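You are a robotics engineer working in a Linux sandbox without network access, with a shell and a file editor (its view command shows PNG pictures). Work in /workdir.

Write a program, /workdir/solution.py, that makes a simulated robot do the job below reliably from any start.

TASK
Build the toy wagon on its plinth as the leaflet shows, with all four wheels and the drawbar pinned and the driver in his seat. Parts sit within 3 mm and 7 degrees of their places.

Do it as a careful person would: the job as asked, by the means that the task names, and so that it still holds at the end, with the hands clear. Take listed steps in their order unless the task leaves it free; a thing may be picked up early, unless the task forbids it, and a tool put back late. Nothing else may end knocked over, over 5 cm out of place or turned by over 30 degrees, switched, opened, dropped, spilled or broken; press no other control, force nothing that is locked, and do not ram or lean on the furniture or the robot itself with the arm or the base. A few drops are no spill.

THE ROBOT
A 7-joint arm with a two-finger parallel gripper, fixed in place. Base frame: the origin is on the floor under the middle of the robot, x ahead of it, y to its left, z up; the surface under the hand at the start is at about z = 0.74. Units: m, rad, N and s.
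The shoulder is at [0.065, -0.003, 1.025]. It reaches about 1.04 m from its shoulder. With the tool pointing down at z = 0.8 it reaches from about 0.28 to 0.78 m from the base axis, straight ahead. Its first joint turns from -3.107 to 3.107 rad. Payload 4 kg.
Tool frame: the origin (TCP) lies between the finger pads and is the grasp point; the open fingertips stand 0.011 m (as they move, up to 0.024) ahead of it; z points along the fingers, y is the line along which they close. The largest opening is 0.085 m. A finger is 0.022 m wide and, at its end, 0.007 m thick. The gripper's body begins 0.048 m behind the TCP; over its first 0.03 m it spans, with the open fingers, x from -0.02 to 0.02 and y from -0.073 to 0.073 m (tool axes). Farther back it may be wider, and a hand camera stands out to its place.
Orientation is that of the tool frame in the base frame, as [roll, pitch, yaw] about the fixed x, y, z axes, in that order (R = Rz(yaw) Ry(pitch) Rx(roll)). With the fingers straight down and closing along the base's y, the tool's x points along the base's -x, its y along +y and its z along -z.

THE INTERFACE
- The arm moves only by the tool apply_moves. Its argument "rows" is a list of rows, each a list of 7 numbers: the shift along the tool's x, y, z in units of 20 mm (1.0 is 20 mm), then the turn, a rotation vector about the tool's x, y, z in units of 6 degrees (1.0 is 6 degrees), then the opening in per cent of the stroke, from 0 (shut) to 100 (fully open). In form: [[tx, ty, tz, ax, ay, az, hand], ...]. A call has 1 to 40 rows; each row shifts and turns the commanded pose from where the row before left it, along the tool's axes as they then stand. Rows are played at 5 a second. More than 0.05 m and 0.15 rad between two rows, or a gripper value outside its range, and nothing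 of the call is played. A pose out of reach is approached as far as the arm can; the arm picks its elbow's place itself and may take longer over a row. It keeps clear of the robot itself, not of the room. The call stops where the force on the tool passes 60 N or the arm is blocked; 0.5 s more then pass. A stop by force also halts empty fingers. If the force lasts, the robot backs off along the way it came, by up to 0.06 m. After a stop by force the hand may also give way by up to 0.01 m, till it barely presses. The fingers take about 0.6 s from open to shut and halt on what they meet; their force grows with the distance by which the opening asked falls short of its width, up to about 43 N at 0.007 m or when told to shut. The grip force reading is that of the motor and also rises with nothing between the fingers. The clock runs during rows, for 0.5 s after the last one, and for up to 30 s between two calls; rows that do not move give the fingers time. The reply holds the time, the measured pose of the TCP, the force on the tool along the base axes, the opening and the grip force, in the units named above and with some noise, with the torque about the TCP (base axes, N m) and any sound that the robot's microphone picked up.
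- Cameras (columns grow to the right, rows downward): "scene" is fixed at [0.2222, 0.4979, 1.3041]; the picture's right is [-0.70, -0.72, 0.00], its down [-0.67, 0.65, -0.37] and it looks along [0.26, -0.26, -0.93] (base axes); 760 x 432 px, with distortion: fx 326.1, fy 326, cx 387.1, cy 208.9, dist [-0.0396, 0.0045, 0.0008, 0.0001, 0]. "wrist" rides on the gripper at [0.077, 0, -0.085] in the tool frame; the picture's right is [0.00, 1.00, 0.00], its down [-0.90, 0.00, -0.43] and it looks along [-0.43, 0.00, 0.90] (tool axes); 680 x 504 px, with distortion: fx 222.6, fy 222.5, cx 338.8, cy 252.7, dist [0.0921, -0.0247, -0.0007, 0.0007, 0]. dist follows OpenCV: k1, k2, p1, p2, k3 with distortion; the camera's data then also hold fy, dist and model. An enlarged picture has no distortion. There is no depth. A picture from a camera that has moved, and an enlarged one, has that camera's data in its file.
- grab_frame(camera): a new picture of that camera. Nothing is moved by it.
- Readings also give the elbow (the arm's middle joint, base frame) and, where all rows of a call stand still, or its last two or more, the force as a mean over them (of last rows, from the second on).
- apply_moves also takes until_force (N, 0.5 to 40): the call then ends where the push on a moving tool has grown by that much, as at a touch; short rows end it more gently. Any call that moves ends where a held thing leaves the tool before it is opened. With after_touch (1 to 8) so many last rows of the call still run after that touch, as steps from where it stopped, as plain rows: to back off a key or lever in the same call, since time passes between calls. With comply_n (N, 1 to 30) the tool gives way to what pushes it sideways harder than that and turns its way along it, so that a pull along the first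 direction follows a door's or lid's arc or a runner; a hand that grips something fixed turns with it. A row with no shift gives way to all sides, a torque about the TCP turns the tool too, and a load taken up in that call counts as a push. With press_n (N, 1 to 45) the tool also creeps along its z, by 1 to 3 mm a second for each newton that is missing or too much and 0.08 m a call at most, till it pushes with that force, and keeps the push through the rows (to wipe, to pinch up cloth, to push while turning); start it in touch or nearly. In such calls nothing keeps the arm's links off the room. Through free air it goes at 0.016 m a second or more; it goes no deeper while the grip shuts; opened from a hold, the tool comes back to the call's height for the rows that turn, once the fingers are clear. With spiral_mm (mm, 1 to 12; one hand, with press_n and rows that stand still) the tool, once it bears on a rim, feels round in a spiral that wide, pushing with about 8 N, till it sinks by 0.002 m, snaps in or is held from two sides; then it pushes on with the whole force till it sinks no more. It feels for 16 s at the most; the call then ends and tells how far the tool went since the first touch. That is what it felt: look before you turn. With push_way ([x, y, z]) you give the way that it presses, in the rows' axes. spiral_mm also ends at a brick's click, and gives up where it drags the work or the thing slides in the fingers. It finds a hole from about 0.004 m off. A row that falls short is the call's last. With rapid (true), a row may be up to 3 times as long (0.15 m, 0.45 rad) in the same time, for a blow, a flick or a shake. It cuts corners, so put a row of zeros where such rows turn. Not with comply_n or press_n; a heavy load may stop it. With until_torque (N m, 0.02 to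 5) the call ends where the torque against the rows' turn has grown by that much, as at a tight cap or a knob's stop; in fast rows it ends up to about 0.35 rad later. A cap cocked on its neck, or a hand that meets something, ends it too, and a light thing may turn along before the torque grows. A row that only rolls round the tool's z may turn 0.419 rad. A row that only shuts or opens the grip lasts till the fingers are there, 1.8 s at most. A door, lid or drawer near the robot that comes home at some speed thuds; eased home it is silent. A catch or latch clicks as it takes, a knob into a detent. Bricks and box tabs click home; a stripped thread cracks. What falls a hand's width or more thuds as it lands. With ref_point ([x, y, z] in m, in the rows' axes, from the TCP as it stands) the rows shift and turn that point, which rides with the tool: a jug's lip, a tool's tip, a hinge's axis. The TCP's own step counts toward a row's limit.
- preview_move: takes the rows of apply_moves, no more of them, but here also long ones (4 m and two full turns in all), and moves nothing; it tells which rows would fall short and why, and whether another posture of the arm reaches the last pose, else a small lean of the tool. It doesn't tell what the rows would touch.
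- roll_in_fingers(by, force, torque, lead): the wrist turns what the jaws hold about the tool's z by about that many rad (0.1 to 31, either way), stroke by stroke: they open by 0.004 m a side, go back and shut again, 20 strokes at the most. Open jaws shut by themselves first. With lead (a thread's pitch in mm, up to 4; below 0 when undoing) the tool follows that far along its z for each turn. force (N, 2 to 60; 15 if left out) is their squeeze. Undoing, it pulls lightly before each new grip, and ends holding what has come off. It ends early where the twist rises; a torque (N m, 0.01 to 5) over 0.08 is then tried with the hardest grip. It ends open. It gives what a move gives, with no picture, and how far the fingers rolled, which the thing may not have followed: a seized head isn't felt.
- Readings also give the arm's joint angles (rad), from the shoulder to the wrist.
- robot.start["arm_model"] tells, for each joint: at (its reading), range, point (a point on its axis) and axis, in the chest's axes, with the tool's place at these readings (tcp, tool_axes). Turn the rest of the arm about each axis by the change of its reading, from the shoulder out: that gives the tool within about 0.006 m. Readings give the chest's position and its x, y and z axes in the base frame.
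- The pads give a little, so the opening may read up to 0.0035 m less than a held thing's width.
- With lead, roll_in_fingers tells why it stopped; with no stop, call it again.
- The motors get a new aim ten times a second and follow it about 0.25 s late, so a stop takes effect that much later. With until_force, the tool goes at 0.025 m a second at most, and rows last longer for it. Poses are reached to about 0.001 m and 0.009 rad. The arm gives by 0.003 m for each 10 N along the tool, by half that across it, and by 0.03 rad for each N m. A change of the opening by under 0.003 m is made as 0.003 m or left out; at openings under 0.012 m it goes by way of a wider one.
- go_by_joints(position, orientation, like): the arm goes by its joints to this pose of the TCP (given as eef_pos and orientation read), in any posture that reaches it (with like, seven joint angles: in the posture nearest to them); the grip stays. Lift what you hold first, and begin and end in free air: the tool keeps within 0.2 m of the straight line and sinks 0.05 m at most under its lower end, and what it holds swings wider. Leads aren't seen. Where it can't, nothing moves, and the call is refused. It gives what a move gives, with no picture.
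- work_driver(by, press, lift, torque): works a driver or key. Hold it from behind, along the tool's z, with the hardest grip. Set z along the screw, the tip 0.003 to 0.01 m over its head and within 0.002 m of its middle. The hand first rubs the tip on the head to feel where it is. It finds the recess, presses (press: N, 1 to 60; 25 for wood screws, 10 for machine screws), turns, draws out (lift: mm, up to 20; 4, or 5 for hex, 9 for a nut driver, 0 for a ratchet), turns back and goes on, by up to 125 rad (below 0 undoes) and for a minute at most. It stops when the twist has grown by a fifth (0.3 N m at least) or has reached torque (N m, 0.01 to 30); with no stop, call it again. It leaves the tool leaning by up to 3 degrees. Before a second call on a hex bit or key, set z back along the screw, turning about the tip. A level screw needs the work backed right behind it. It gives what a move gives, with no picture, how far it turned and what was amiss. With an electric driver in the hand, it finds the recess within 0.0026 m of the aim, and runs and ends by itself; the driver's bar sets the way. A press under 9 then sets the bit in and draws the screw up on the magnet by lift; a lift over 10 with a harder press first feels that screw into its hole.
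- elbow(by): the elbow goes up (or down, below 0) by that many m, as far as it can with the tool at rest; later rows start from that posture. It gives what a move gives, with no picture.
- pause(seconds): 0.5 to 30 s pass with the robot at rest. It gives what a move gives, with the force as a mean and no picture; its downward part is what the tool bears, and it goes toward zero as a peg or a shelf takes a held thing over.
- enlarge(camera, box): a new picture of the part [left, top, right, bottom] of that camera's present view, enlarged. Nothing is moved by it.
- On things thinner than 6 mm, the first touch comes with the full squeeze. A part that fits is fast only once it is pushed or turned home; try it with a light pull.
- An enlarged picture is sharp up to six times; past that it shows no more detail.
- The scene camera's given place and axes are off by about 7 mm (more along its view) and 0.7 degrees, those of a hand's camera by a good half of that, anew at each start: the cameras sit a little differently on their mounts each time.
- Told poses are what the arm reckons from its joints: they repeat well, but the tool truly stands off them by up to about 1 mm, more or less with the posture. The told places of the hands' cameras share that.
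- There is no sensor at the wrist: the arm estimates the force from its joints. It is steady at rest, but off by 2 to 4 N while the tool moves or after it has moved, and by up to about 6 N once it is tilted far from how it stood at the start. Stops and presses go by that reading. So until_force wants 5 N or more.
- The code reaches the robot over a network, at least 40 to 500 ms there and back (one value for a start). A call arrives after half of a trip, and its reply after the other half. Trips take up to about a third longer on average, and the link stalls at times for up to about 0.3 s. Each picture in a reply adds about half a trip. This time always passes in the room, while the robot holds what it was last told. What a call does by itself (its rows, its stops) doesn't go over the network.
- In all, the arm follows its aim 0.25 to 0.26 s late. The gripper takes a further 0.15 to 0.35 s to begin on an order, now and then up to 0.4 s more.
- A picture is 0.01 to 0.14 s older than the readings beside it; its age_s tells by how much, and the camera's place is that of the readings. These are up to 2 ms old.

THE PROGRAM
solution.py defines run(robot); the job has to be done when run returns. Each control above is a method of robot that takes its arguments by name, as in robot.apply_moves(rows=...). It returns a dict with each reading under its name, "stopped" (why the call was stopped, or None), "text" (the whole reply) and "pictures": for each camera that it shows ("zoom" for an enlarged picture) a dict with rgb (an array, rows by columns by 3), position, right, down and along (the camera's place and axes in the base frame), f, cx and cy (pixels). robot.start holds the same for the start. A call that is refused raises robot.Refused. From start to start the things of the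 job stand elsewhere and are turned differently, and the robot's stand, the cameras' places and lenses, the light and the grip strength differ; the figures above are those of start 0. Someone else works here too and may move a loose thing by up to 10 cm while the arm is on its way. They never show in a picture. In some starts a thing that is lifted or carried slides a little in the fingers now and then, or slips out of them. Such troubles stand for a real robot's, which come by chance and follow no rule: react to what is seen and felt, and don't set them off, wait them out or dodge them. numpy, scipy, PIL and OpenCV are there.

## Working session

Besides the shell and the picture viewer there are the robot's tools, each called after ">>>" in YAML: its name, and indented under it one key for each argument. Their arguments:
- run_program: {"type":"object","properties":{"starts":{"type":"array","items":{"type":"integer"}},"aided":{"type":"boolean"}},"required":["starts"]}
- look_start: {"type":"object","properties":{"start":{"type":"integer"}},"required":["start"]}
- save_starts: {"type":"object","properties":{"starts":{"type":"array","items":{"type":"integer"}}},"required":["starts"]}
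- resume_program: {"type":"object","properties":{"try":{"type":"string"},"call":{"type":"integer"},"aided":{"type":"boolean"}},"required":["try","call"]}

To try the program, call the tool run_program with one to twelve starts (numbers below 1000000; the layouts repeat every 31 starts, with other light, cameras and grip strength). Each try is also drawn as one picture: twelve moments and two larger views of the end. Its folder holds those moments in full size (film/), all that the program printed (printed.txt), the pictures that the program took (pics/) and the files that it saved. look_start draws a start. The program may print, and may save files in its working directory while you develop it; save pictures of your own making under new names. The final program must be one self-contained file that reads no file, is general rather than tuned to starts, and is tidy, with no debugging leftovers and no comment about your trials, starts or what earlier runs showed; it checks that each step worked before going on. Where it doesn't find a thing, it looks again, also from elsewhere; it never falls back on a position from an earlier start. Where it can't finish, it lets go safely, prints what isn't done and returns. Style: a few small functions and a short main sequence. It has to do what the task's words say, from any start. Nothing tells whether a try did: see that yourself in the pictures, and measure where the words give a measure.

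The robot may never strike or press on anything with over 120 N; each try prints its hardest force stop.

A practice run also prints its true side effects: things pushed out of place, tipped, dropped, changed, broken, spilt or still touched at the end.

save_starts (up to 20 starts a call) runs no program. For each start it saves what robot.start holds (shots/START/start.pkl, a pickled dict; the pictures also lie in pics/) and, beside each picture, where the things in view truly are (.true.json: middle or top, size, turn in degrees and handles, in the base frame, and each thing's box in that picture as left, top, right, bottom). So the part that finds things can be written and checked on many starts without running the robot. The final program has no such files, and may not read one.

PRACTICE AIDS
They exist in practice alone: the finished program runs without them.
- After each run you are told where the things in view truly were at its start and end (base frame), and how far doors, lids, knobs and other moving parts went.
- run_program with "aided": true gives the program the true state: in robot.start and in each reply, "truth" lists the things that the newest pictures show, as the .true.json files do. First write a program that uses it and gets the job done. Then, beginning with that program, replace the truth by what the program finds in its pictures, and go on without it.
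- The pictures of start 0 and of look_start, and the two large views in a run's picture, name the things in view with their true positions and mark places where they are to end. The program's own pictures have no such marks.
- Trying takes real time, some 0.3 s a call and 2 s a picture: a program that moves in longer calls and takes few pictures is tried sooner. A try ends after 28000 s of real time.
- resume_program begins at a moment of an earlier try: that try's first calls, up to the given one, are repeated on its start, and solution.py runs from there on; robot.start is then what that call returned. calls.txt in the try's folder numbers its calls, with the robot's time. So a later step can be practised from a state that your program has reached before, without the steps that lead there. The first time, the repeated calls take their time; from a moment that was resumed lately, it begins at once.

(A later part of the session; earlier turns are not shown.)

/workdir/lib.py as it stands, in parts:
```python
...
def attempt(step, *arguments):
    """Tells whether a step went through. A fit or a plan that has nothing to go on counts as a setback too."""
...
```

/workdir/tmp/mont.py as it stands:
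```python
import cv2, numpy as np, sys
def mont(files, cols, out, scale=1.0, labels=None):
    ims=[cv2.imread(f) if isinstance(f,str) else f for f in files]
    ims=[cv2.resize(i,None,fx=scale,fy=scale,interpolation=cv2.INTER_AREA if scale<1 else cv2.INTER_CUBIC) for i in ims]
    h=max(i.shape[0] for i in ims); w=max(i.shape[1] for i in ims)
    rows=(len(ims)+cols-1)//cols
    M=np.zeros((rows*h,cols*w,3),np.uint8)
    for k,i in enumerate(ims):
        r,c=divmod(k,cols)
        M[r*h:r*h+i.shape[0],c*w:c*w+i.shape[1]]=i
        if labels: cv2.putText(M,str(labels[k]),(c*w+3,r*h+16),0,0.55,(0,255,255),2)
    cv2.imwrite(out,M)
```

>>> run_program:
  starts: [0,20,21,5,18,26,10,28,29,2,8]
  aided: true

```text
start 0: the program ran to its end; ended at 1626 s after 724 calls; force stops 0; side effects: none; picture: runs/041_start0/film.png
truly, at the start (base frame, m): wooden linchpin middle [0.345, 0.687, 0.759], turned 57.0 degrees; wooden linchpin middle [0.373, 0.537, 0.759], turned -121.0 degrees; wooden linchpin middle [0.527, 0.524, 0.759], turned -134.0 degrees; wooden linchpin middle [0.719, 0.109, 0.759], turned 172.0 degrees; wagon wheel middle [0.394, 0.476, 0.783], turned 41.0 degrees; wagon wheel middle [0.462, 0.535, 0.783], turned 41.0 degrees; wagon wheel middle [0.65, 0.182, 0.783], turned 41.0 degrees; wagon wheel middle [0.718, 0.241, 0.783], turned 41.0 degrees; turned stake middle [0.304, 0.597, 0.789], turned -49.0 degrees; turned stake middle [0.338, 0.626, 0.789], turned -49.0 degrees; turned stake middle [0.334, 0.563, 0.789], turned -49.0 degrees; turned stake middle [0.368, 0.592, 0.789], turned -49.0 degrees; side rail middle [0.541, 0.191, 0.757], turned 102.0 degrees; side rail middle [0.468, 0.131, 0.757], turned -135.0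 degrees; drawbar middle [0.186, 0.497, 0.757], turned -90.0 degrees; wagon seat middle [0.442, 0.25, 0.773], turned 98.0 degrees
truly, at the end (base frame, m): wooden linchpin middle [0.438, 0.239, 0.757], turned 60.0 degrees; wooden linchpin middle [0.564, 0.263, 0.79], turned 72.0 degrees; wooden linchpin middle [0.462, 0.38, 0.79], turned -127.0 degrees; wooden linchpin middle [0.658, 0.345, 0.79], turned 74.0 degrees; wooden linchpin middle [0.556, 0.461, 0.79], turned 8.0 degrees; wagon wheel middle [0.473, 0.367, 0.787], turned 41.0 degrees; wagon wheel middle [0.567, 0.448, 0.787], turned -139.0 degrees; wagon wheel middle [0.553, 0.276, 0.787], turned 41.0 degrees; wagon wheel middle [0.646, 0.358, 0.787], turned 41.0 degrees; turned stake middle [0.304, 0.597, 0.789], turned -49.0 degrees; turned stake middle [0.338, 0.626, 0.789], turned -49.0 degrees; turned stake middle [0.333, 0.563, 0.789], turned -49.0 degrees; turned stake middle [0.367, 0.592, 0.789], turned -49.0 degrees; side rail middle [0.541, 0.191, 0.757], turned 102.0 degrees; side rail middle [0.468, 0.131, 0.757], turned -135.0 degrees; drawbar middle [0.463, 0.278, 0.792], turned -49.0 degrees
103:DROP linchpin | 104:Setback: the linchpin has slipped out of the fingers | 193:DROP linchpin | 194:Setback: the linchpin has slipped out of the fingers | 238:DROP linchpin | 239:Setback: the linchpin has slipped out of the fingers | 329:DROP linchpin | 330:Setback: the linchpin has slipped out of the fingers | 538:DROP drawbar | 539:Setback: the drawbar has slipped out of the fingers | 596:Setback: things have moved at the linchpin | 620:Setback: the fingers have missed the linchpin | 640:Setback: no way is found to take the linchpin | 658:Setback: no way is found to take the linchpin | 674:Setback: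 no way is found to take the linchpin | 690:Setback: no way is found to take the linchpin | 707:Setback: no way is found to take the linchpin | 723:Setback: no way is found to take the linchpin | 724:Not done: linchpin, stake, stake, stake, stake, side rail, side rail, seat, driver | 724 calls 1792s cpu 192s

start 20: the program ran to its end; ended at 1780 s after 834 calls; force stops 0; side effects: none; picture: runs/041_start20/film.png
truly, at the start (base frame, m): wooden linchpin middle [0.175, 0.663, 0.759], turned 141.0 degrees; wooden linchpin middle [0.102, 0.479, 0.759], turned -17.0 degrees; wooden linchpin middle [0.601, 0.345, 0.759], turned -9.0 degrees; wagon wheel middle [0.281, 0.482, 0.783], turned 48.0 degrees; wagon wheel middle [0.341, 0.549, 0.783], turned 48.0 degrees; wagon wheel middle [0.569, 0.219, 0.783], turned 48.0 degrees; wagon wheel middle [0.63, 0.286, 0.783], turned 48.0 degrees; turned stake middle [0.177, 0.591, 0.789], turned -42.0 degrees; turned stake middle [0.208, 0.625, 0.789], turned -42.0 degrees; turned stake middle [0.211, 0.561, 0.789], turned -42.0 degrees; turned stake middle [0.241, 0.594, 0.789], turned -42.0 degrees; side rail middle [0.764, 0.113, 0.757], turned -77.0 degrees; side rail middle [0.4, 0.198, 0.757], turned -32.0 degrees; drawbar middle [0.161, 0.409, 0.757], turned 43.0 degrees; wagon seat middle [0.349, 0.253, 0.773], turned 147.0 degrees; toy driver middle [0.576, 0.062, 0.778], turned 145.0 degrees
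truly, at the end (base frame, m): wooden linchpin middle [0.4, 0.324, 0.812], turned 28.0 degrees; wooden linchpin middle [0.474, 0.291, 0.79], turned 126.0 degrees; wooden linchpin middle [0.361, 0.396, 0.79], turned -51.0 degrees; wooden linchpin middle [0.559, 0.382, 0.79], turned -75.0 degrees; wooden linchpin middle [0.445, 0.487, 0.79], turned -76.0 degrees; wagon wheel middle [0.372, 0.385, 0.787], turned 47.0 degrees; wagon wheel middle [0.458, 0.475, 0.787], turned 47.0 degrees; wagon wheel middle [0.462, 0.302, 0.787], turned 47.0 degrees; wagon wheel middle [0.546, 0.394, 0.787], turned 47.0 degrees; turned stake middle [0.475, 0.364, 0.837], turned -87.0 degrees; turned stake middle [0.434, 0.402, 0.837], turned -88.0 degrees; turned stake middle [0.536, 0.431, 0.837], turned -74.0 degrees; turned stake middle [0.495, 0.469, 0.837], turned -88.0 degrees; side rail middle [0.505, 0.397, 0.864], turned -43.0 degrees; side rail middle [0.465, 0.436, 0.864], turned -43.0 degrees; drawbar middle [0.373, 0.296, 0.792], turned -43.0 degrees
100:DROP wheel | 101:Setback: the wheel has slipped out of the fingers | 168:DROP linchpin | 169:Setback: the linchpin has slipped out of the fingers | 663:DROP side rail | 664:Setback: the side rail has slipped out of the fingers | 760:DROP driver | 761:Setback: the driver has slipped out of the fingers | 788:DROP driver | 789:Setback: the driver has slipped out of the fingers | 834:The wagon is built. | 834 calls 2082s cpu 159s

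start 21: the program ran to its end; ended at 1795 s after 816 calls; force stops 0; side effects: none; picture: runs/041_start21/film.png
truly, at the start (base frame, m): wooden linchpin middle [0.02, 0.439, 0.759], turned 176.0 degrees; wooden linchpin middle [0.391, 0.411, 0.759], turned 18.0 degrees; wooden linchpin middle [0.045, 0.497, 0.759], turned 123.0 degrees; wooden linchpin middle [0.355, 0.196, 0.759], turned 40.0 degrees; wooden linchpin middle [0.495, -0.08, 0.763], turned -177.0 degrees; wagon wheel middle [0.279, 0.406, 0.783], turned 45.0 degrees; wagon wheel middle [0.343, 0.469, 0.783], turned 45.0 degrees; wagon wheel middle [0.552, 0.128, 0.783], turned 45.0 degrees; wagon wheel middle [0.616, 0.191, 0.783], turned 45.0 degrees; turned stake middle [0.182, 0.52, 0.789], turned -45.0 degrees; turned stake middle [0.214, 0.552, 0.789], turned -45.0 degrees; turned stake middle [0.213, 0.488, 0.789], turned -45.0 degrees; turned stake middle [0.245, 0.52, 0.789], turned -45.0 degrees; side rail middle [0.709, 0.14, 0.757], turned -112.0 degrees; side rail middle [0.481, 0.176, 0.757], turned 161.0 degrees; drawbar middle [0.248, 0.232, 0.757], turned -142.0 degrees
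truly, at the end (base frame, m): wooden linchpin middle [0.353, 0.315, 0.79], turned -80.0 degrees; wooden linchpin middle [0.389, 0.241, 0.812], turned -43.0 degrees; wooden linchpin middle [0.55, 0.29, 0.79], turned 104.0 degrees; wooden linchpin middle [0.461, 0.204, 0.79], turned -150.0 degrees; wooden linchpin middle [0.442, 0.401, 0.79], turned 98.0 degrees; wagon wheel middle [0.365, 0.303, 0.787], turned -136.0 degrees; wagon wheel middle [0.454, 0.389, 0.787], turned -136.0 degrees; wagon wheel middle [0.45, 0.216, 0.787], turned 44.0 degrees; wagon wheel middle [0.539, 0.302, 0.787], turned 44.0 degrees; turned stake middle [0.466, 0.277, 0.837], turned 98.0 degrees; turned stake middle [0.53, 0.34, 0.837], turned -171.0 degrees; turned stake middle [0.426, 0.317, 0.837], turned -54.0 degrees; turned stake middle [0.491, 0.38, 0.837], turned -101.0 degrees; side rail middle [0.459, 0.349, 0.864], turned -46.0 degrees; side rail middle [0.498, 0.309, 0.864], turned 134.0 degrees; drawbar middle [0.362, 0.213, 0.792], turned -44.0 degrees
389:DROP linchpin | 390:Setback: the linchpin has slipped out of the fingers | 525:DROP stake | 526:Setback: the stake has slipped out of the fingers | 547:DROP stake | 550:Setback: something is in the way | 743:DROP seat | 744:Setback: the seat has slipped out of the fingers | 816:The wagon is built. | 816 calls 2187s cpu 215s

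start 5: the program ran to its end; ended at 1916 s after 886 calls; force stops 0; side effects: none; picture: runs/041_start5/film.png
truly, at the start (base frame, m): wooden linchpin middle [0.131, 0.479, 0.759], turned -59.0 degrees; wooden linchpin middle [-0.024, 0.631, 0.759], turned -126.0 degrees; wooden linchpin middle [0.251, 0.398, 0.759], turned 76.0 degrees; wooden linchpin middle [0.492, 0.118, 0.759], turned 40.0 degrees; wooden linchpin middle [0.513, 0.382, 0.759], turned 40.0 degrees; wagon wheel middle [0.221, 0.548, 0.783], turned 51.0 degrees; wagon wheel middle [0.278, 0.618, 0.783], turned 51.0 degrees; wagon wheel middle [0.525, 0.303, 0.783], turned 51.0 degrees; wagon wheel middle [0.581, 0.373, 0.783], turned 51.0 degrees; turned stake middle [0.112, 0.651, 0.789], turned -39.0 degrees; turned stake middle [0.14, 0.686, 0.789], turned -39.0 degrees; turned stake middle [0.147, 0.623, 0.789], turned -39.0 degrees; turned stake middle [0.175, 0.658, 0.789], turned -39.0 degrees; side rail middle [0.642, 0.359, 0.757], turned -22.0 degrees; side rail middle [0.691, 0.204, 0.757], turned 159.0 degrees; drawbar middle [0.249, 0.468, 0.757], turned -38.0 degrees
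truly, at the end (base frame, m): wooden linchpin middle [0.385, 0.563, 0.79], turned 107.0 degrees; wooden linchpin middle [0.35, 0.398, 0.812], turned -134.0 degrees; wooden linchpin middle [0.426, 0.369, 0.79], turned 85.0 degrees; wooden linchpin middle [0.306, 0.467, 0.79], turned -74.0 degrees; wooden linchpin middle [0.505, 0.465, 0.79], turned -119.0 degrees; wagon wheel middle [0.32, 0.456, 0.787], turned 51.0 degrees; wagon wheel middle [0.398, 0.552, 0.787], turned -129.0 degrees; wagon wheel middle [0.413, 0.379, 0.787], turned 51.0 degrees; wagon wheel middle [0.491, 0.476, 0.787], turned -129.0 degrees; turned stake middle [0.379, 0.477, 0.837], turned -70.0 degrees; turned stake middle [0.422, 0.442, 0.837], turned -25.0 degrees; turned stake middle [0.479, 0.511, 0.837], turned -70.0 degrees; turned stake middle [0.436, 0.547, 0.837], turned -69.0 degrees; side rail middle [0.407, 0.512, 0.864], turned -39.0 degrees; side rail middle [0.45, 0.477, 0.864], turned -39.0 degrees; drawbar middle [0.325, 0.367, 0.792], turned -39.0 degrees
30:Astray [65. 58. -2. 48.  7. 75. 36.] [ 62. 108.   1.] [ 58. 126.  33.] [16. 61.  0. 49.  8. 73. 72.] | 31:Setback: the wheel has slipped out of the fingers | 32:Astray [ 95.  26.  -0.  79.  11.  65. -48.] [-150.  315.  215.] [-152.  320.  203.] [ 45.  26.   0.  78.  12.  66. -49.] | 58:DROP wheel | 59:Setback: the wheel has slipped out of the fingers | 394:DROP linchpin | 395:Setback: the linchpin has slipped out of the fingers | 550:DROP linchpin | 551:Setback: the linchpin has slipped out of the fingers | 797:DROP driver | 798:Setback: the driver has slipped out of the fingers | 824:DROP driver | 825:Setback: the driver has slipped out of the fingers | 886:The wagon is built. | 886 calls 2268s cpu 179s

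start 18: the program ran to its end; ended at 1810 s after 724 calls; force stops 0; side effects: none; picture: runs/041_start18/film.png
truly, at the start (base frame, m): wooden linchpin middle [0.423, 0.511, 0.759], turned -48.0 degrees; wooden linchpin middle [0.399, 0.439, 0.759], turned -96.0 degrees; wooden linchpin middle [0.649, -0.146, 0.759], turned 166.0 degrees; wooden linchpin middle [0.456, -0.058, 0.759], turned 117.0 degrees; wagon wheel middle [0.549, 0.36, 0.783], turned 5.0 degrees; wagon wheel middle [0.638, 0.369, 0.783], turned 5.0 degrees; wagon wheel middle [0.585, -0.028, 0.783], turned 5.0 degrees; wagon wheel middle [0.674, -0.02, 0.783], turned 5.0 degrees; turned stake middle [0.546, 0.511, 0.789], turned -85.0 degrees; turned stake middle [0.591, 0.515, 0.789], turned -85.0 degrees; turned stake middle [0.55, 0.466, 0.789], turned -85.0 degrees; turned stake middle [0.595, 0.47, 0.789], turned -85.0 degrees; side rail middle [0.665, -0.2, 0.757], turned 97.0 degrees; side rail middle [0.732, -0.09, 0.757], turned 108.0 degrees; drawbar middle [0.617, 0.279, 0.757], turned 141.0 degrees; wagon seat middle [0.438, 0.29, 0.773], turned -98.0 degrees
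truly, at the end (base frame, m): wooden linchpin middle [0.53, 0.163, 0.812], turned 24.0 degrees; wooden linchpin middle [0.673, 0.254, 0.79], turned -164.0 degrees; wooden linchpin middle [0.549, 0.243, 0.79], turned -121.0 degrees; wooden linchpin middle [0.563, 0.089, 0.79], turned -119.0 degrees; wooden linchpin middle [0.686, 0.099, 0.79], turned 38.0 degrees; wagon wheel middle [0.551, 0.226, 0.787], turned 5.0 degrees; wagon wheel middle [0.675, 0.236, 0.787], turned -175.0 degrees; wagon wheel middle [0.561, 0.105, 0.787], turned -175.0 degrees; wagon wheel middle [0.685, 0.116, 0.787], turned -175.0 degrees; turned stake middle [0.608, 0.198, 0.837], turned 5.0 degrees; turned stake middle [0.612, 0.142, 0.837], turned 125.0 degrees; turned stake middle [0.702, 0.15, 0.837], turned -129.0 degrees; turned stake middle [0.697, 0.206, 0.837], turned -10.0 degrees; side rail middle [0.657, 0.146, 0.864], turned 94.0 degrees; side rail middle [0.652, 0.202, 0.864], turned 95.0 degrees; drawbar middle [0.491, 0.16, 0.792], turned -85.0 degrees
603:DROP side rail | 604:Setback: the side rail has slipped out of the fingers | 682:DROP driver | 683:Setback: the driver has slipped out of the fingers | 724:The wagon is built. | 724 calls 2428s cpu 135s

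start 26: the program ran to its end; ended at 1730 s after 821 calls; force stops 0; side effects: none; picture: runs/041_start26/film.png
truly, at the start (base frame, m): wooden linchpin middle [0.284, 0.37, 0.759], turned -160.0 degrees; wooden linchpin middle [0.363, 0.147, 0.759], turned -13.0 degrees; wooden linchpin middle [0.219, 0.307, 0.759], turned 23.0 degrees; wooden linchpin middle [0.757, 0.089, 0.759], turned 72.0 degrees; wooden linchpin middle [0.424, -0.006, 0.759], turned 38.0 degrees; wagon wheel middle [0.353, 0.34, 0.783], turned 41.0 degrees; wagon wheel middle [0.421, 0.399, 0.783], turned 41.0 degrees; wagon wheel middle [0.607, 0.045, 0.783], turned 41.0 degrees; wagon wheel middle [0.676, 0.104, 0.783], turned 41.0 degrees; turned stake middle [0.263, 0.461, 0.789], turned -49.0 degrees; turned stake middle [0.298, 0.491, 0.789], turned -49.0 degrees; turned stake middle [0.293, 0.427, 0.789], turned -49.0 degrees; turned stake middle [0.327, 0.457, 0.789], turned -49.0 degrees; side rail middle [0.718, -0.008, 0.757], turned 55.0 degrees; side rail middle [0.528, 0.097, 0.757], turned 95.0 degrees; drawbar middle [0.474, 0.319, 0.757], turned -56.0 degrees
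truly, at the end (base frame, m): wooden linchpin middle [0.522, 0.127, 0.79], turned 97.0 degrees; wooden linchpin middle [0.616, 0.208, 0.79], turned -152.0 degrees; wooden linchpin middle [0.421, 0.244, 0.79], turned 98.0 degrees; wooden linchpin middle [0.452, 0.169, 0.812], turned -174.0 degrees; wooden linchpin middle [0.515, 0.325, 0.79], turned -128.0 degrees; wagon wheel middle [0.432, 0.232, 0.787], turned 41.0 degrees; wagon wheel middle [0.525, 0.313, 0.787], turned -139.0 degrees; wagon wheel middle [0.511, 0.14, 0.787], turned -139.0 degrees; wagon wheel middle [0.605, 0.221, 0.787], turned 41.0 degrees; turned stake middle [0.494, 0.242, 0.837], turned -49.0 degrees; turned stake middle [0.599, 0.258, 0.837], turned -49.0 degrees; turned stake middle [0.562, 0.301, 0.837], turned -49.0 degrees; turned stake middle [0.53, 0.2, 0.837], turned -173.0 degrees; side rail middle [0.565, 0.229, 0.864], turned 131.0 degrees; side rail middle [0.528, 0.272, 0.864], turned -49.0 degrees; drawbar middle [0.422, 0.143, 0.792], turned -49.0 degrees
107:DROP side rail | 108:Setback: the side rail has slipped out of the fingers | 305:DROP linchpin | 306:Setback: the linchpin has slipped out of the fingers | 474:DROP drawbar | 475:Setback: the drawbar has slipped out of the fingers | 595:DROP stake | 596:Setback: the stake has slipped out of the fingers | 701:DROP side rail | 702:Setback: the side rail has slipped out of the fingers | 821:The wagon is built. | 821 calls 2055s cpu 142s

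start 10: the program ran to its end; ended at 1946 s after 861 calls; force stops 0; side effects: none; picture: runs/041_start10/film.png
truly, at the start (base frame, m): wooden linchpin middle [0.139, 0.678, 0.759], turned -175.0 degrees; wooden linchpin middle [0.203, 0.743, 0.759], turned 58.0 degrees; wooden linchpin middle [0.108, 0.455, 0.759], turned -159.0 degrees; wooden linchpin middle [0.692, 0.177, 0.759], turned 18.0 degrees; wooden linchpin middle [0.577, 0.107, 0.759], turned 128.0 degrees; wagon wheel middle [0.278, 0.52, 0.783], turned 52.0 degrees; wagon wheel middle [0.334, 0.59, 0.783], turned 52.0 degrees; wagon wheel middle [0.585, 0.279, 0.783], turned 52.0 degrees; wagon wheel middle [0.64, 0.349, 0.783], turned 52.0 degrees; turned stake middle [0.167, 0.621, 0.789], turned -38.0 degrees; turned stake middle [0.195, 0.657, 0.789], turned -38.0 degrees; turned stake middle [0.203, 0.593, 0.789], turned -38.0 degrees; turned stake middle [0.231, 0.629, 0.789], turned -38.0 degrees; side rail middle [0.803, 0.201, 0.757], turned -42.0 degrees; side rail middle [0.572, 0.407, 0.757], turned 80.0 degrees; drawbar middle [0.41, 0.295, 0.757], turned 98.0 degrees
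truly, at the end (base frame, m): wooden linchpin middle [0.409, 0.37, 0.812], turned 54.0 degrees; wooden linchpin middle [0.364, 0.438, 0.79], turned -51.0 degrees; wooden linchpin middle [0.44, 0.536, 0.79], turned -139.0 degrees; wooden linchpin middle [0.562, 0.441, 0.79], turned 131.0 degrees; wooden linchpin middle [0.486, 0.343, 0.79], turned -71.0 degrees; wagon wheel middle [0.378, 0.428, 0.787], turned 52.0 degrees; wagon wheel middle [0.453, 0.526, 0.787], turned 52.0 degrees; wagon wheel middle [0.473, 0.353, 0.787], turned 52.0 degrees; wagon wheel middle [0.549, 0.452, 0.787], turned 52.0 degrees; turned stake middle [0.437, 0.45, 0.837], turned 22.0 degrees; turned stake middle [0.481, 0.416, 0.837], turned 126.0 degrees; turned stake middle [0.536, 0.487, 0.837], turned -4.0 degrees; turned stake middle [0.492, 0.521, 0.837], turned -85.0 degrees; side rail middle [0.509, 0.452, 0.864], turned -38.0 degrees; side rail middle [0.464, 0.485, 0.864], turned -38.0 degrees; drawbar middle [0.385, 0.339, 0.792], turned -38.0 degrees
532:DROP stake | 533:Setback: the stake has slipped out of the fingers | 639:Setback: things have moved at the side rail | 714:DROP driver | 715:Setback: the driver has slipped out of the fingers | 740:DROP driver | 741:Setback: the driver has slipped out of the fingers | 766:DROP driver | 767:Setback: the driver has slipped out of the fingers | 792:DROP driver | 793:Setback: the driver has slipped out of the fingers | 809:Shove driver [-143.  -32.  -52.] [  4. -20.   0.] [ 0.25  0.05 -0.97] | 861:The wagon is built. | 861 calls 2460s cpu 227s

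start 28: the program ran to its end; ended at 1403 s after 626 calls; force stops 0; side effects: none; picture: runs/041_start28/film.png
truly, at the start (base frame, m): wooden linchpin middle [0.316, 0.502, 0.759], turned -105.0 degrees; wooden linchpin middle [0.719, 0.206, 0.759], turned -160.0 degrees; wooden linchpin middle [0.662, 0.157, 0.759], turned -128.0 degrees; wagon wheel middle [0.237, 0.526, 0.783], turned 46.0 degrees; wagon wheel middle [0.299, 0.59, 0.783], turned 46.0 degrees; wagon wheel middle [0.517, 0.255, 0.783], turned 46.0 degrees; wagon wheel middle [0.58, 0.319, 0.783], turned 46.0 degrees; turned stake middle [0.137, 0.638, 0.789], turned -44.0 degrees; turned stake middle [0.169, 0.607, 0.789], turned -44.0 degrees; turned stake middle [0.2, 0.639, 0.789], turned -44.0 degrees; side rail middle [0.629, 0.264, 0.757], turned 168.0 degrees; side rail middle [0.533, 0.043, 0.757], turned 48.0 degrees; drawbar middle [0.28, 0.31, 0.757], turned 158.0 degrees; wagon seat middle [0.414, 0.149, 0.773], turned 169.0 degrees; toy driver middle [0.358, 0.263, 0.778], turned 96.0 degrees; wagon chassis middle [0.412, 0.427, 0.795], turned -44.0 degrees
truly, at the end (base frame, m): wooden linchpin middle [0.425, 0.329, 0.79], turned 80.0 degrees; wooden linchpin middle [0.314, 0.437, 0.79], turned -122.0 degrees; wooden linchpin middle [0.4, 0.526, 0.79], turned 125.0 degrees; wooden linchpin middle [0.351, 0.364, 0.812], turned 91.0 degrees; wooden linchpin middle [0.511, 0.418, 0.79], turned -120.0 degrees; wagon wheel middle [0.326, 0.425, 0.787], turned -134.0 degrees; wagon wheel middle [0.412, 0.515, 0.787], turned 46.0 degrees; wagon wheel middle [0.413, 0.341, 0.787], turned 46.0 degrees; wagon wheel middle [0.499, 0.43, 0.787], turned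 -134.0 degrees; turned stake middle [0.387, 0.442, 0.837], turned -75.0 degrees; turned stake middle [0.427, 0.403, 0.837], turned -48.0 degrees; turned stake middle [0.49, 0.467, 0.837], turned -74.0 degrees; turned stake middle [0.45, 0.506, 0.837], turned -81.0 degrees; side rail middle [0.418, 0.474, 0.864], turned 136.0 degrees; side rail middle [0.458, 0.435, 0.864], turned 136.0 degrees; drawbar middle [0.324, 0.336, 0.792], turned -44.0 degrees
253:Setback: the linchpin has slipped out of the fingers | 465:Setback: the stake has slipped out of the fingers | 608:DROP driver | 609:Setback: the driver has slipped out of the fingers | 626:The wagon is built. | 626 calls 1728s cpu 140s

start 29: the program ran to its end; ended at 2943 s after 1187 calls; force stops 0; side effects: none; picture: runs/041_start29/film.png
truly, at the start (base frame, m): wooden linchpin middle [0.204, 0.552, 0.759], turned 38.0 degrees; wooden linchpin middle [0.083, 0.598, 0.759], turned 176.0 degrees; wooden linchpin middle [0.321, 0.4, 0.759], turned -144.0 degrees; wooden linchpin middle [0.484, 0.213, 0.759], turned 90.0 degrees; wagon wheel middle [0.307, 0.491, 0.783], turned 38.0 degrees; wagon wheel middle [0.378, 0.546, 0.783], turned 38.0 degrees; wagon wheel middle [0.549, 0.184, 0.783], turned 38.0 degrees; wagon wheel middle [0.619, 0.24, 0.783], turned 38.0 degrees; turned stake middle [0.223, 0.616, 0.789], turned -52.0 degrees; turned stake middle [0.259, 0.643, 0.789], turned -52.0 degrees; turned stake middle [0.251, 0.58, 0.789], turned -52.0 degrees; turned stake middle [0.287, 0.608, 0.789], turned -52.0 degrees; side rail middle [0.659, 0.191, 0.757], turned -66.0 degrees; side rail middle [0.616, 0.335, 0.757], turned 147.0 degrees; drawbar middle [0.422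, 0.483, 0.757], turned -22.0 degrees; wagon seat middle [0.53, 0.257, 0.773], turned -136.0 degrees
truly, at the end (base frame, m): wooden linchpin middle [0.467, 0.27, 0.79], turned -107.0 degrees; wooden linchpin middle [0.399, 0.315, 0.812], turned 103.0 degrees; wooden linchpin middle [0.469, 0.468, 0.79], turned 97.0 degrees; wooden linchpin middle [0.565, 0.346, 0.79], turned -58.0 degrees; wooden linchpin middle [0.371, 0.392, 0.79], turned -129.0 degrees; wagon wheel middle [0.382, 0.379, 0.787], turned 38.0 degrees; wagon wheel middle [0.479, 0.455, 0.787], turned 38.0 degrees; wagon wheel middle [0.457, 0.283, 0.787], turned -143.0 degrees; wagon wheel middle [0.554, 0.36, 0.787], turned -142.0 degrees; turned stake middle [0.444, 0.386, 0.837], turned 133.0 degrees; turned stake middle [0.55, 0.398, 0.837], turned -52.0 degrees; turned stake middle [0.479, 0.342, 0.837], turned 11.0 degrees; turned stake middle [0.515, 0.442, 0.837], turned 118.0 degrees; side rail middle [0.48, 0.414, 0.864], turned -52.0 degrees; side rail middle [0.515, 0.37, 0.864], turned 128.0 degrees; drawbar middle [0.368, 0.291, 0.792], turned -52.0 degrees
81:DROP wheel | 82:Setback: the wheel has slipped out of the fingers | 83:Astray [ 16.  19.  25.  92. -21.  62.  54.] [-150. -315.  215.] [-151. -314.  201.] [-41.  17.   0.  92. -11.  60.  45.] | 152:Setback: the seat has slipped out of the fingers | 179:DROP seat | 180:Setback: the seat has slipped out of the fingers | 199:Setback: things have moved at the seat | 328:Setback: the linchpin has slipped out of the fingers | 408:Setback: the linchpin does not go in | 707:Setback: the stake has slipped out of the fingers | 762:DROP stake | 763:Setback: the stake has slipped out of the fingers | 864:Setback: the stake has left its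 place | 906:DROP stake | 907:Setback: the stake has slipped out of the fingers | 934:DROP stake | 935:Setback: the stake has slipped out of the fingers | 963:DROP stake | 964:Setback: the stake has slipped out of the fingers | 1044:DROP side rail | 1045:Setback: the side rail has slipped out of the fingers | 1076:DROP side rail | 1077:Setback: the side rail has slipped out of the fingers | 1187:The wagon is built. | 1187 calls 3193s cpu 559s

start 2: the program ran to its end; ended at 3025 s after 1184 calls; force stops 0; side effects: none; picture: runs/041_start2/film.png
truly, at the start (base frame, m): wooden linchpin middle [0.091, 0.427, 0.759], turned 34.0 degrees; wooden linchpin middle [0.158, 0.541, 0.759], turned -101.0 degrees; wooden linchpin middle [0.142, 0.353, 0.759], turned 153.0 degrees; wooden linchpin middle [0.576, 0.15, 0.759], turned -170.0 degrees; wooden linchpin middle [0.357, 0.306, 0.759], turned 23.0 degrees; wagon wheel middle [0.234, 0.502, 0.783], turned 50.0 degrees; wagon wheel middle [0.292, 0.57, 0.783], turned 50.0 degrees; wagon wheel middle [0.532, 0.25, 0.783], turned 50.0 degrees; wagon wheel middle [0.59, 0.319, 0.783], turned 50.0 degrees; turned stake middle [0.127, 0.607, 0.789], turned -40.0 degrees; turned stake middle [0.156, 0.641, 0.789], turned -40.0 degrees; turned stake middle [0.161, 0.578, 0.789], turned -40.0 degrees; turned stake middle [0.19, 0.612, 0.789], turned -40.0 degrees; side rail middle [0.675, 0.32, 0.757], turned -66.0 degrees; side rail middle [0.696, 0.159, 0.757], turned 116.0 degrees; drawbar middle [0.19, 0.686, 0.757], turned -126.0 degrees
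truly, at the end (base frame, m): wooden linchpin middle [0.317, 0.418, 0.79], turned -120.0 degrees; wooden linchpin middle [0.359, 0.348, 0.812], turned 69.0 degrees; wooden linchpin middle [0.397, 0.512, 0.79], turned -76.0 degrees; wooden linchpin middle [0.435, 0.318, 0.79], turned -51.0 degrees; wooden linchpin middle [0.515, 0.412, 0.79], turned 40.0 degrees; wagon wheel middle [0.33, 0.407, 0.787], turned 50.0 degrees; wagon wheel middle [0.41, 0.501, 0.787], turned 50.0 degrees; wagon wheel middle [0.422, 0.328, 0.787], turned 50.0 degrees; wagon wheel middle [0.503, 0.423, 0.787], turned 50.0 degrees; turned stake middle [0.432, 0.391, 0.837], turned -72.0 degrees; turned stake middle [0.39, 0.427, 0.837], turned -70.0 degrees; turned stake middle [0.491, 0.46, 0.837], turned -85.0 degrees; turned stake middle [0.448, 0.496, 0.837], turned -71.0 degrees; side rail middle [0.461, 0.425, 0.864], turned -40.0 degrees; side rail middle [0.419, 0.462, 0.864], turned 140.0 degrees; drawbar middle [0.334, 0.317, 0.792], turned -39.0 degrees
190:Setback: the linchpin has slipped out of the fingers | 671:DROP side rail | 672:Setback: the side rail has slipped out of the fingers | 701:Setback: the side rail has slipped out of the fingers | 749:DROP seat | 750:Setback: the seat has slipped out of the fingers | 778:Setback: things have moved at the seat | 804:Setback: things have moved at the seat | 851:Shove seat [-32.  -7.  21.] [-14.  -4.   0.] [ 0.33 -0.09 -0.94] | 862:Setback: things have moved at the seat | 948:DROP side rail | 949:Setback: the side rail has slipped out of the fingers | 976:Shove seat [-36.  -7.  22.] [ -0. -19.   0.] [ 0.2  -0.74 -0.64] | 1038:DROP driver | 1039:Setback: the driver has slipped out of the fingers | 1084:DROP driver | 1085:Setback: the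 driver has slipped out of the fingers | 1114:Setback: something is in the way | 1140:DROP driver | 1141:Setback: the driver has slipped out of the fingers | 1184:The wagon is built. | 1184 calls 3332s cpu 607s

start 8: the program ran to its end; ended at 2431 s after 1052 calls; force stops 0; side effects: none; picture: runs/041_start8/film.png
truly, at the start (base frame, m): wooden linchpin middle [0.285, 0.734, 0.759], turned 44.0 degrees; wooden linchpin middle [0.273, 0.554, 0.759], turned -80.0 degrees; wooden linchpin middle [0.639, 0.066, 0.759], turned -107.0 degrees; wooden linchpin middle [0.676, 0.092, 0.759], turned 110.0 degrees; wagon wheel middle [0.323, 0.526, 0.783], turned 42.0 degrees; wagon wheel middle [0.39, 0.586, 0.783], turned 42.0 degrees; wagon wheel middle [0.584, 0.236, 0.783], turned 42.0 degrees; wagon wheel middle [0.651, 0.296, 0.783], turned 42.0 degrees; turned stake middle [0.231, 0.645, 0.789], turned -48.0 degrees; turned stake middle [0.265, 0.675, 0.789], turned -48.0 degrees; turned stake middle [0.261, 0.612, 0.789], turned -48.0 degrees; turned stake middle [0.295, 0.642, 0.789], turned -48.0 degrees; side rail middle [0.516, 0.298, 0.757], turned 125.0 degrees; side rail middle [0.8, 0.172, 0.757], turned 63.0 degrees; drawbar middle [0.228, 0.442, 0.757], turned 64.0 degrees; wagon seat middle [0.328, 0.298, 0.773], turned -67.0 degrees
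truly, at the end (base frame, m): wooden linchpin middle [0.497, 0.316, 0.79], turned 56.0 degrees; wooden linchpin middle [0.426, 0.356, 0.812], turned -53.0 degrees; wooden linchpin middle [0.486, 0.514, 0.79], turned -128.0 degrees; wooden linchpin middle [0.589, 0.398, 0.79], turned 128.0 degrees; wooden linchpin middle [0.394, 0.431, 0.79], turned 96.0 degrees; wagon wheel middle [0.497, 0.501, 0.787], turned 42.0 degrees; wagon wheel middle [0.486, 0.328, 0.787], turned 42.0 degrees; wagon wheel middle [0.405, 0.418, 0.787], turned -138.0 degrees; wagon wheel middle [0.578, 0.411, 0.787], turned 42.0 degrees; turned stake middle [0.467, 0.43, 0.837], turned -15.0 degrees; turned stake middle [0.571, 0.449, 0.837], turned -34.0 degrees; turned stake middle [0.504, 0.389, 0.837], turned 98.0 degrees; turned stake middle [0.534, 0.49, 0.837], turned -33.0 degrees; side rail middle [0.501, 0.46, 0.864], turned -48.0 degrees; side rail middle [0.537, 0.418, 0.864], turned 132.0 degrees; drawbar middle [0.397, 0.329, 0.792], turned -48.0 degrees
30:DROP wheel | 31:Setback: the wheel has slipped out of the fingers | 127:Setback: the wheel has slipped out of the fingers | 235:DROP linchpin | 236:Setback: the linchpin has slipped out of the fingers | 292:DROP linchpin | 293:Setback: the linchpin has slipped out of the fingers | 538:Setback: things have moved at the seat | 599:Shove linchpin [ 11. 276. -58.] [-19.  -2.   0.] [ 0.33  0.09 -0.94] | 608:Shove linchpin [  9. 275. -58.] [-19.  -2.   0.] [ 0.33 -0.09 -0.94] | 618:Shove linchpin [  5. 275. -58.] [  1. -10.   0.] [ 0.5   0.06 -0.87] | 722:DROP stake | 723:Setback: the stake has slipped out of the fingers | 763:DROP stake | 764:Setback: the stake has slipped out of the fingers | 906:DROP seat | 907:Setback: the seat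 has slipped out of the fingers | 962:DROP driver | 963:Setback: the driver has slipped out of the fingers | 1009:DROP driver | 1010:Setback: the driver has slipped out of the fingers | 1052:The wagon is built. | 1052 calls 2596s cpu 261s
```

```bash
cd /workdir
cat tmp/lg.sh; tmp/lg.sh 041_start0 500 642 'host|examine (wheel|stake|seat)|track (side|seat|driver)|stopped' | grep -v 'examine linchpin' | cut -c1-200 | head -90
```

```text
#!/bin/bash
# lg.sh run from to : log lines without survey noise
awk -v a=${2:-0} -v b=${3:-9999} '$1>=a && $1<=b' /workdir/runs/$1/log.txt | awk '{c[$1]++; L[NR]=$0; N[NR]=$1} END{for(i=1;i<=NR;i++) if(c[N[i]]<20 || L[i] !~ /host|examine|blob/) print L[i]}' | grep -v -E "${4:-zzzz}" | sed -E 's/ +/ /g; s/\.0\b//g; s/\[ /[/g; s/the force on the tool.*/force/' | cut -c1-170
 502 STEP 8 drawbar
 502 route 10.3 [([-164, -7, -53], 11, [-160, -150, -47])]
 506 blob seat [-163.4 -6.7 -42.2] [0.01 0. 1. ] 0.98
 506 STEP 8 drawbar
 506 route 10.3 [([-163, -7, -53], 11, [-160, -150, -47])]
 512 shut 55.9 of 56 [0.5 -0.2 -0.1] [-1.7 0.8 -1.6]
 517 (loose [-0.3 0.2 -0.3] [0.3 0. 0.1] 0.98 0.98
 517 in hand [-0.3 0.2 -0.3] [0.3 0. 0.1] 0.98 1
 520 pushed [2.1 0.3 0.2] of 10 [0.3 0.2 -1.5]
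 524 STEP 8 drawbar
 524 route 11.2 [([-166, 322, -58], 9, [-89, 1, -22])]
 529 blob drawbar [-194.6 347.4 -58.2] [-0. -0. 1.] 0.87
 529 STEP 8 drawbar
 529 route 11.2 [([-165, 322, -58], 9, [-89, 1, -22])]
 531 track drawbar [-194.8 347.6 -58.4] 0.78
 535 shut 16.1 of 16 [0.1 -0.6 -0.5] [0. 1.8 -0.4]
 538 DROP drawbar
 539 Setback: the drawbar has slipped out of the fingers
 547 track linchpin [48.1 383.8 -56.1] 0.96
 552 track linchpin [48.4 385. -56.1] 0.59
 552 track drawbar [-171.1 114.3 -58. ] 0.85
 552 STEP 8 drawbar
 552 route 10 [([-133, 105, -58], 11, [-88, 0, -22])]
 556 blob drawbar [-170.8 113.6 -58.1] [-0. -0. 1.] 0.83
 556 STEP 8 drawbar
 556 route 10 [([-133, 105, -58], 11, [-88, 0, -22])]
 558 track drawbar [-170.9 113.8 -58.4] 0.78
 562 shut 16.1 of 16 [-0.7 0.3 -0.7] [-1.5 -0.4 0.4]
 566 (loose [-0.2 0.3 -0.3] [-0. -0.7 0. ] 0.9 0.91
 566 in hand [-0.2 0.3 -0.2] [-0. -0.7 0. ] 0.91 1
 569 pushed [0.7 0.3 0.2] of 26 [-0.9 1.7 1.2]
 573 examine drawbar [-88. -0. -22.] [-1.2 0.5 0.5] 0.75
 573 STEP 9 linchpin
 573 route 48.2 [([42, 407, -56], 90, [-170, 113, -56]), ([-170, 113, -56], 12, [-130, 265, -52]), ([-130, 265, -60], 40, [-88, -0, -26])]
 577 blob linchpin [48. 383.2 -56. ] [1. 0.01 -0. ] 0.94
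 577 STEP 9 linchpin
 577 route 48.2 [([42, 405, -56], 90, [-170, 113, -56]), ([-170, 113, -56], 12, [-130, 265, -52]), ([-130, 265, -60], 40, [-88, -0, -26])]
 579 track linchpin [47.7 383.4 -55.9] 0.99
 583 shut 4.8 of 5 [0.5 -0.2 -0.4] [-1.4 2.2 -0.3]
 590 STEP 9 linchpin
 590 route 25.5 [([-169, 114, -56], 12, [-130, 265, -52]), ([-130, 265, -60], 40, [-88, -0, -26])]
 594 blob linchpin [-168.7 90.6 -56. ] [1. -0.05 -0. ] 0.94
 594 STEP 9 linchpin
 594 route 25.5 [([-169, 114, -56], 12, [-130, 265, -52]), ([-130, 265, -60], 40, [-88, -0, -26])]
 596 blob side rail [-184.9 13.7 -53. ] [0. 1. -0.] 0.83
 596 Setback: things have moved at the linchpin
 604 track linchpin [-168.8 91. -56. ] 0.9
 608 track linchpin [-168.6 90.9 -56. ] 0.93
 608 STEP 9 linchpin
 608 route 25.6 [([-169, 114, -56], 13, [-130, 265, -52]), ([-130, 265, -60], 40, [-88, 0, -26])]
 612 blob linchpin [-168.5 90.7 -56. ] [1. -0.06 0. ] 0.92
 612 STEP 9 linchpin
 612 route 25.6 [([-169, 114, -56], 13, [-130, 265, -52]), ([-130, 265, -60], 40, [-88, 0, -26])]
 614 track linchpin [-168.5 90.2 -55.8] 1
 618 shut 0 of 14 [-0.1 -0.4 -0.4] [-1.6 0.2 -1.3]
 620 Setback: the fingers have missed the linchpin
 630 track linchpin [-168.5 90.2 -55.8] 0
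 635 track linchpin [-168. -14.8 -49. ] 0.66
 635 STEP 9 linchpin
 635 route 30.2 [([-165, 6, -40], 15, [-130, 265, -52]), ([-130, 265, -60], 40, [-88, 0, -26])]
 640 blob linchpin [-173.7 -13. -57.7] [0.99 -0. 0.14] 0.91
 640 STEP 9 linchpin
 640 Setback: no way is found to take the linchpin
```

```bash
cd /workdir && cat tmp/show.py; cat tmp/dbg.py; cat tmp/tr.py
```

```text
from dbg import *
# show.py run:n ... : pictures with the model as it stood one call later
ims=[];L=[]
for a in sys.argv[1:]:
    run,n=a.split(':'); n=int(n); R=Rec(run); v,B=R.get(n)
    nx=[s for s in pickle.load(open(R.dir+'/states.pkl','rb'))['states'] if s['n']==n+1]
    if nx:
        st=nx[0]; B.bench.parts=[Part(KINDS[k],p) for k,p in st['parts']]
        for f,p in zip(B.bench.fixtures,st['fix']): f.pose=p
        if st['held'] and B.held: B.held.pose=B.arm.tool@st['held'][1]
    T=B.bench.parts+([B.held] if B.held else [])
    ims.append(overlay(v,T,B.bench.others()+T[-1:],gain=150/np.percentile(v.rgb,70))); L.append(a)
    if B.held: print(a,[t for t in R.truth(n) if norm(t[1]-B.held.middle)<40],B.held.middle)
mont(ims,min(len(ims),2 if len(ims)<5 else 3),'/workdir/tmp/a.png',0.85 if len(ims)<5 else 0.7,L)
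import sys,json,glob,time,pickle; sys.path.insert(0,'/workdir'); sys.path.insert(0,'/workdir/tmp')
from lib import *
import lib
from mont import mont
np.set_printoptions(precision=2,suppress=True,linewidth=170)
def loadpic(f):
    c=json.load(open(f.replace('.png','.json'))); c['rgb']=cv2.imread(f)[...,::-1].copy()
    for k in('position','right','down','along'): c[k]=np.array(c[k])
    return c
def overlay(view,things,others=(),gain=1.3,sc=1,im=None):
    if im is None: im=cv2.resize(np.clip(view.rgb[...,::-1]*gain,0,255).astype(np.uint8),None,fx=sc,fy=sc,interpolation=cv2.INTER_CUBIC)
    for t in things:
        p,o,g,f,gr=match_edges(t,view,[x for x in others if x is not t],0.6)
        for q,gg,ff,r in zip(view.pixels(p),g,f,gr):
            cv2.circle(im,tuple(np.round(((q+0.5)*sc-0.5)*8).astype(int)),8,(0,255,0) if ff and abs(gg)<0.3+0.8*r else (255,0,255),-1,cv2.LINE_AA,3)
    return im
def survey(s):
    d=pickle.load(open(f'/workdir/data/survey/{s}.pkl','rb'))
    V=[View(dict(rgb=v['rgb'],f=v['f'],cx=v['centre'][0],cy=v['centre'][1]),v['camera'],Thing(finger_shape(85),v['tool']),d['white']) for v in d['views']]
    T=[]
    for v in d['views']:
        tr=v['truth']; tr=tr['things'] if isinstance(tr,dict) else tr
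        for t in tr:
            c=moved(inv(d['W']),1000*np.array(t['centre']))
            if not any(n==t['name'] and norm(c-q)<9 for n,q,_ in T): T.append((t['name'],c,t))
    return d,V,T
class Rec:
    def __init__(s,run):
        s.dir='/workdir/runs/'+run; d=pickle.load(open(s.dir+'/states.pkl','rb')); s.start=d['start']; d['states']=[x for x in d['states'] if x['pos'] is not None]; s.S={x['n']:x for x in d['states']}
        F=sorted(glob.glob(s.dir+'/pics/*_zoom.png'),key=lambda f:int(f.split('/')[-1].split('_')[0]))
        k=next(i for i,f in enumerate(F) if np.allclose(json.load(open(f[:-3]+'json'))['position'],d['states'][0]['pos'],atol=1e-6))
        s.F=dict(zip(s.S,F[k:]))
    def get(s,n):
        st=s.S[n]; arm=Arm(s); arm.rebase(st['origin']); arm.mount_error=st['err']; arm.white=st['white']; arm.opening=st['opening']; arm.joints=st['joints']
        v=arm.view_of(loadpic(s.F[n])); B=Builder(arm); b=B.bench
        b.parts=[Part(KINDS[k],p) for k,p in st['parts']]
        for f,p in zip(b.fixtures,st['fix']): f.pose=p
        if st['held']:
            k,B.grasp,B.width=st['held']; B.held=Part(KINDS[k],arm.tool@B.grasp)
        return v,B
    def raw(s,n): return cv2.imread(s.F[n])
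    def truth(s,n):
        st=s.S[n]; return [(t['name'],moved(inv(st['origin']),1000*np.array(t['centre'])).round(1),t['tilt'],round(t['yaw']-heading(st['origin'][:3,0])/DEG)) for t in st['truth'] or []]
def after(run,n):
    R=Rec(run); v,B=R.get(n); st=[s for s in pickle.load(open(R.dir+'/states.pkl','rb'))['states'] if s['n']==n+1][0]
    B.bench.parts=[Part(KINDS[k],p) for k,p in st['parts']]
    for f,p in zip(B.bench.fixtures,st['fix']): f.pose=p
    return B
from dbg import *
# tr.py run word [minmove] : true track of things
run,word=sys.argv[1:3]; mv=float(sys.argv[3]) if len(sys.argv)>3 else 4
d=pickle.load(open(f'/workdir/runs/{run}/states.pkl','rb'))
T={int(l.split()[0]):float(l.split()[1]) for l in open(f'/workdir/runs/{run}/calls.txt') if l[0].isdigit()}
seen=[]
for st in d['states']:
    if np.allclose(st['origin'],np.eye(4)): continue
    for t in st['truth'] or []:
        if word in t['name']:
            c=moved(inv(st['origin']),1000*np.array(t['centre']))
            if c[2]<-45 and not any(norm(c-q)<mv for q in seen):
                seen.append(c); print(st['n'],T.get(st['n']),c.round(),round(t['tilt']),round(t['yaw']-heading(st['origin'][:3,0])/DEG),end=' | ')
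print()
```

```bash
cd /workdir/tmp && python3 tr.py 041_start0 linch; python3 show.py 041_start0:594 041_start0:596 041_start0:614 041_start0:640; sed -n '585,621p' ../runs/041_start0/calls.txt | tr '\n' ';'
```

```text
13 23.6 [ 47. 385. -56.] 90 16 | 13 23.6 [-29. 254. -56.] 90 -162 | 13 23.6 [ 78. 144. -56.] 90 -175 | 13 23.6 [ -47. -293.  -56.] 90 131 | 15 28.1 [ -16. -242.  -56.] 90 -143 | 104 205.8 [ -33. -243.  -58.] 81 -82 | 128 263.8 [ -33. -243.  -45.] 81 -71 | 194 427.2 [ -55. -311.  -58.] 81 109 | 220 481.9 [ -56. -312.  -45.] 82 109 | 223 492.1 [ -89. -390.  -56.] 90 -60 | 239 517.3 [-134. -422.  -58.] 81 -45 | 265 575.4 [-135. -421.  -45.] 82 -44 | 330 719.7 [ 42. 136. -56.] 90 -199 | 356 783.5 [-170.  102.  -45.] 90 0 | 357 786.2 [-170.  101.  -56.] 90 0 | 437 966.3 [-174.   99.  -56.] 90 0 | 584 1276.4 [ 47. 383. -45.] 90 16 | 586 1281.8 [-170.   90.  -45.] 90 0 | 587 1284.5 [-170.   91.  -56.] 89 0 | 616 1348.3 [-174.  -13.  -58.] 81 19 | 
585 1280.4 s apply_moves;586 1281.8 s apply_moves;587 1284.5 s apply_moves;588 1285.7 s apply_moves;589 1287.1 s apply_moves;590 1288.3 s apply_moves;591 1291.8 s apply_moves;592 1291.8 s enlarge;593 1294.1 s apply_moves;594 1294.2 s enlarge;595 1299.2 s apply_moves;596 1299.3 s enlarge;597 1305.2 s apply_moves;598 1305.2 s enlarge;599 1308.1 s apply_moves;600 1308.2 s enlarge;601 1311.0 s apply_moves;602 1311.1 s enlarge;603 1313.9 s apply_moves;604 1314.0 s enlarge;605 1321.1 s apply_moves;606 1321.2 s enlarge;607 1328.4 s apply_moves;608 1328.5 s enlarge;609 1336.7 s apply_moves;610 1336.8 s enlarge;611 1339.2 s apply_moves;612 1339.3 s enlarge;613 1344.3 s apply_moves;614 1344.4 s enlarge;615 1345.7 s apply_moves;616 1348.3 s apply_moves;617 1349.8 s apply_moves;618 1351.2 s apply_moves;619 1352.4 s apply_moves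;620 1353.2 s apply_moves;621 1354.6 s elbow;
```

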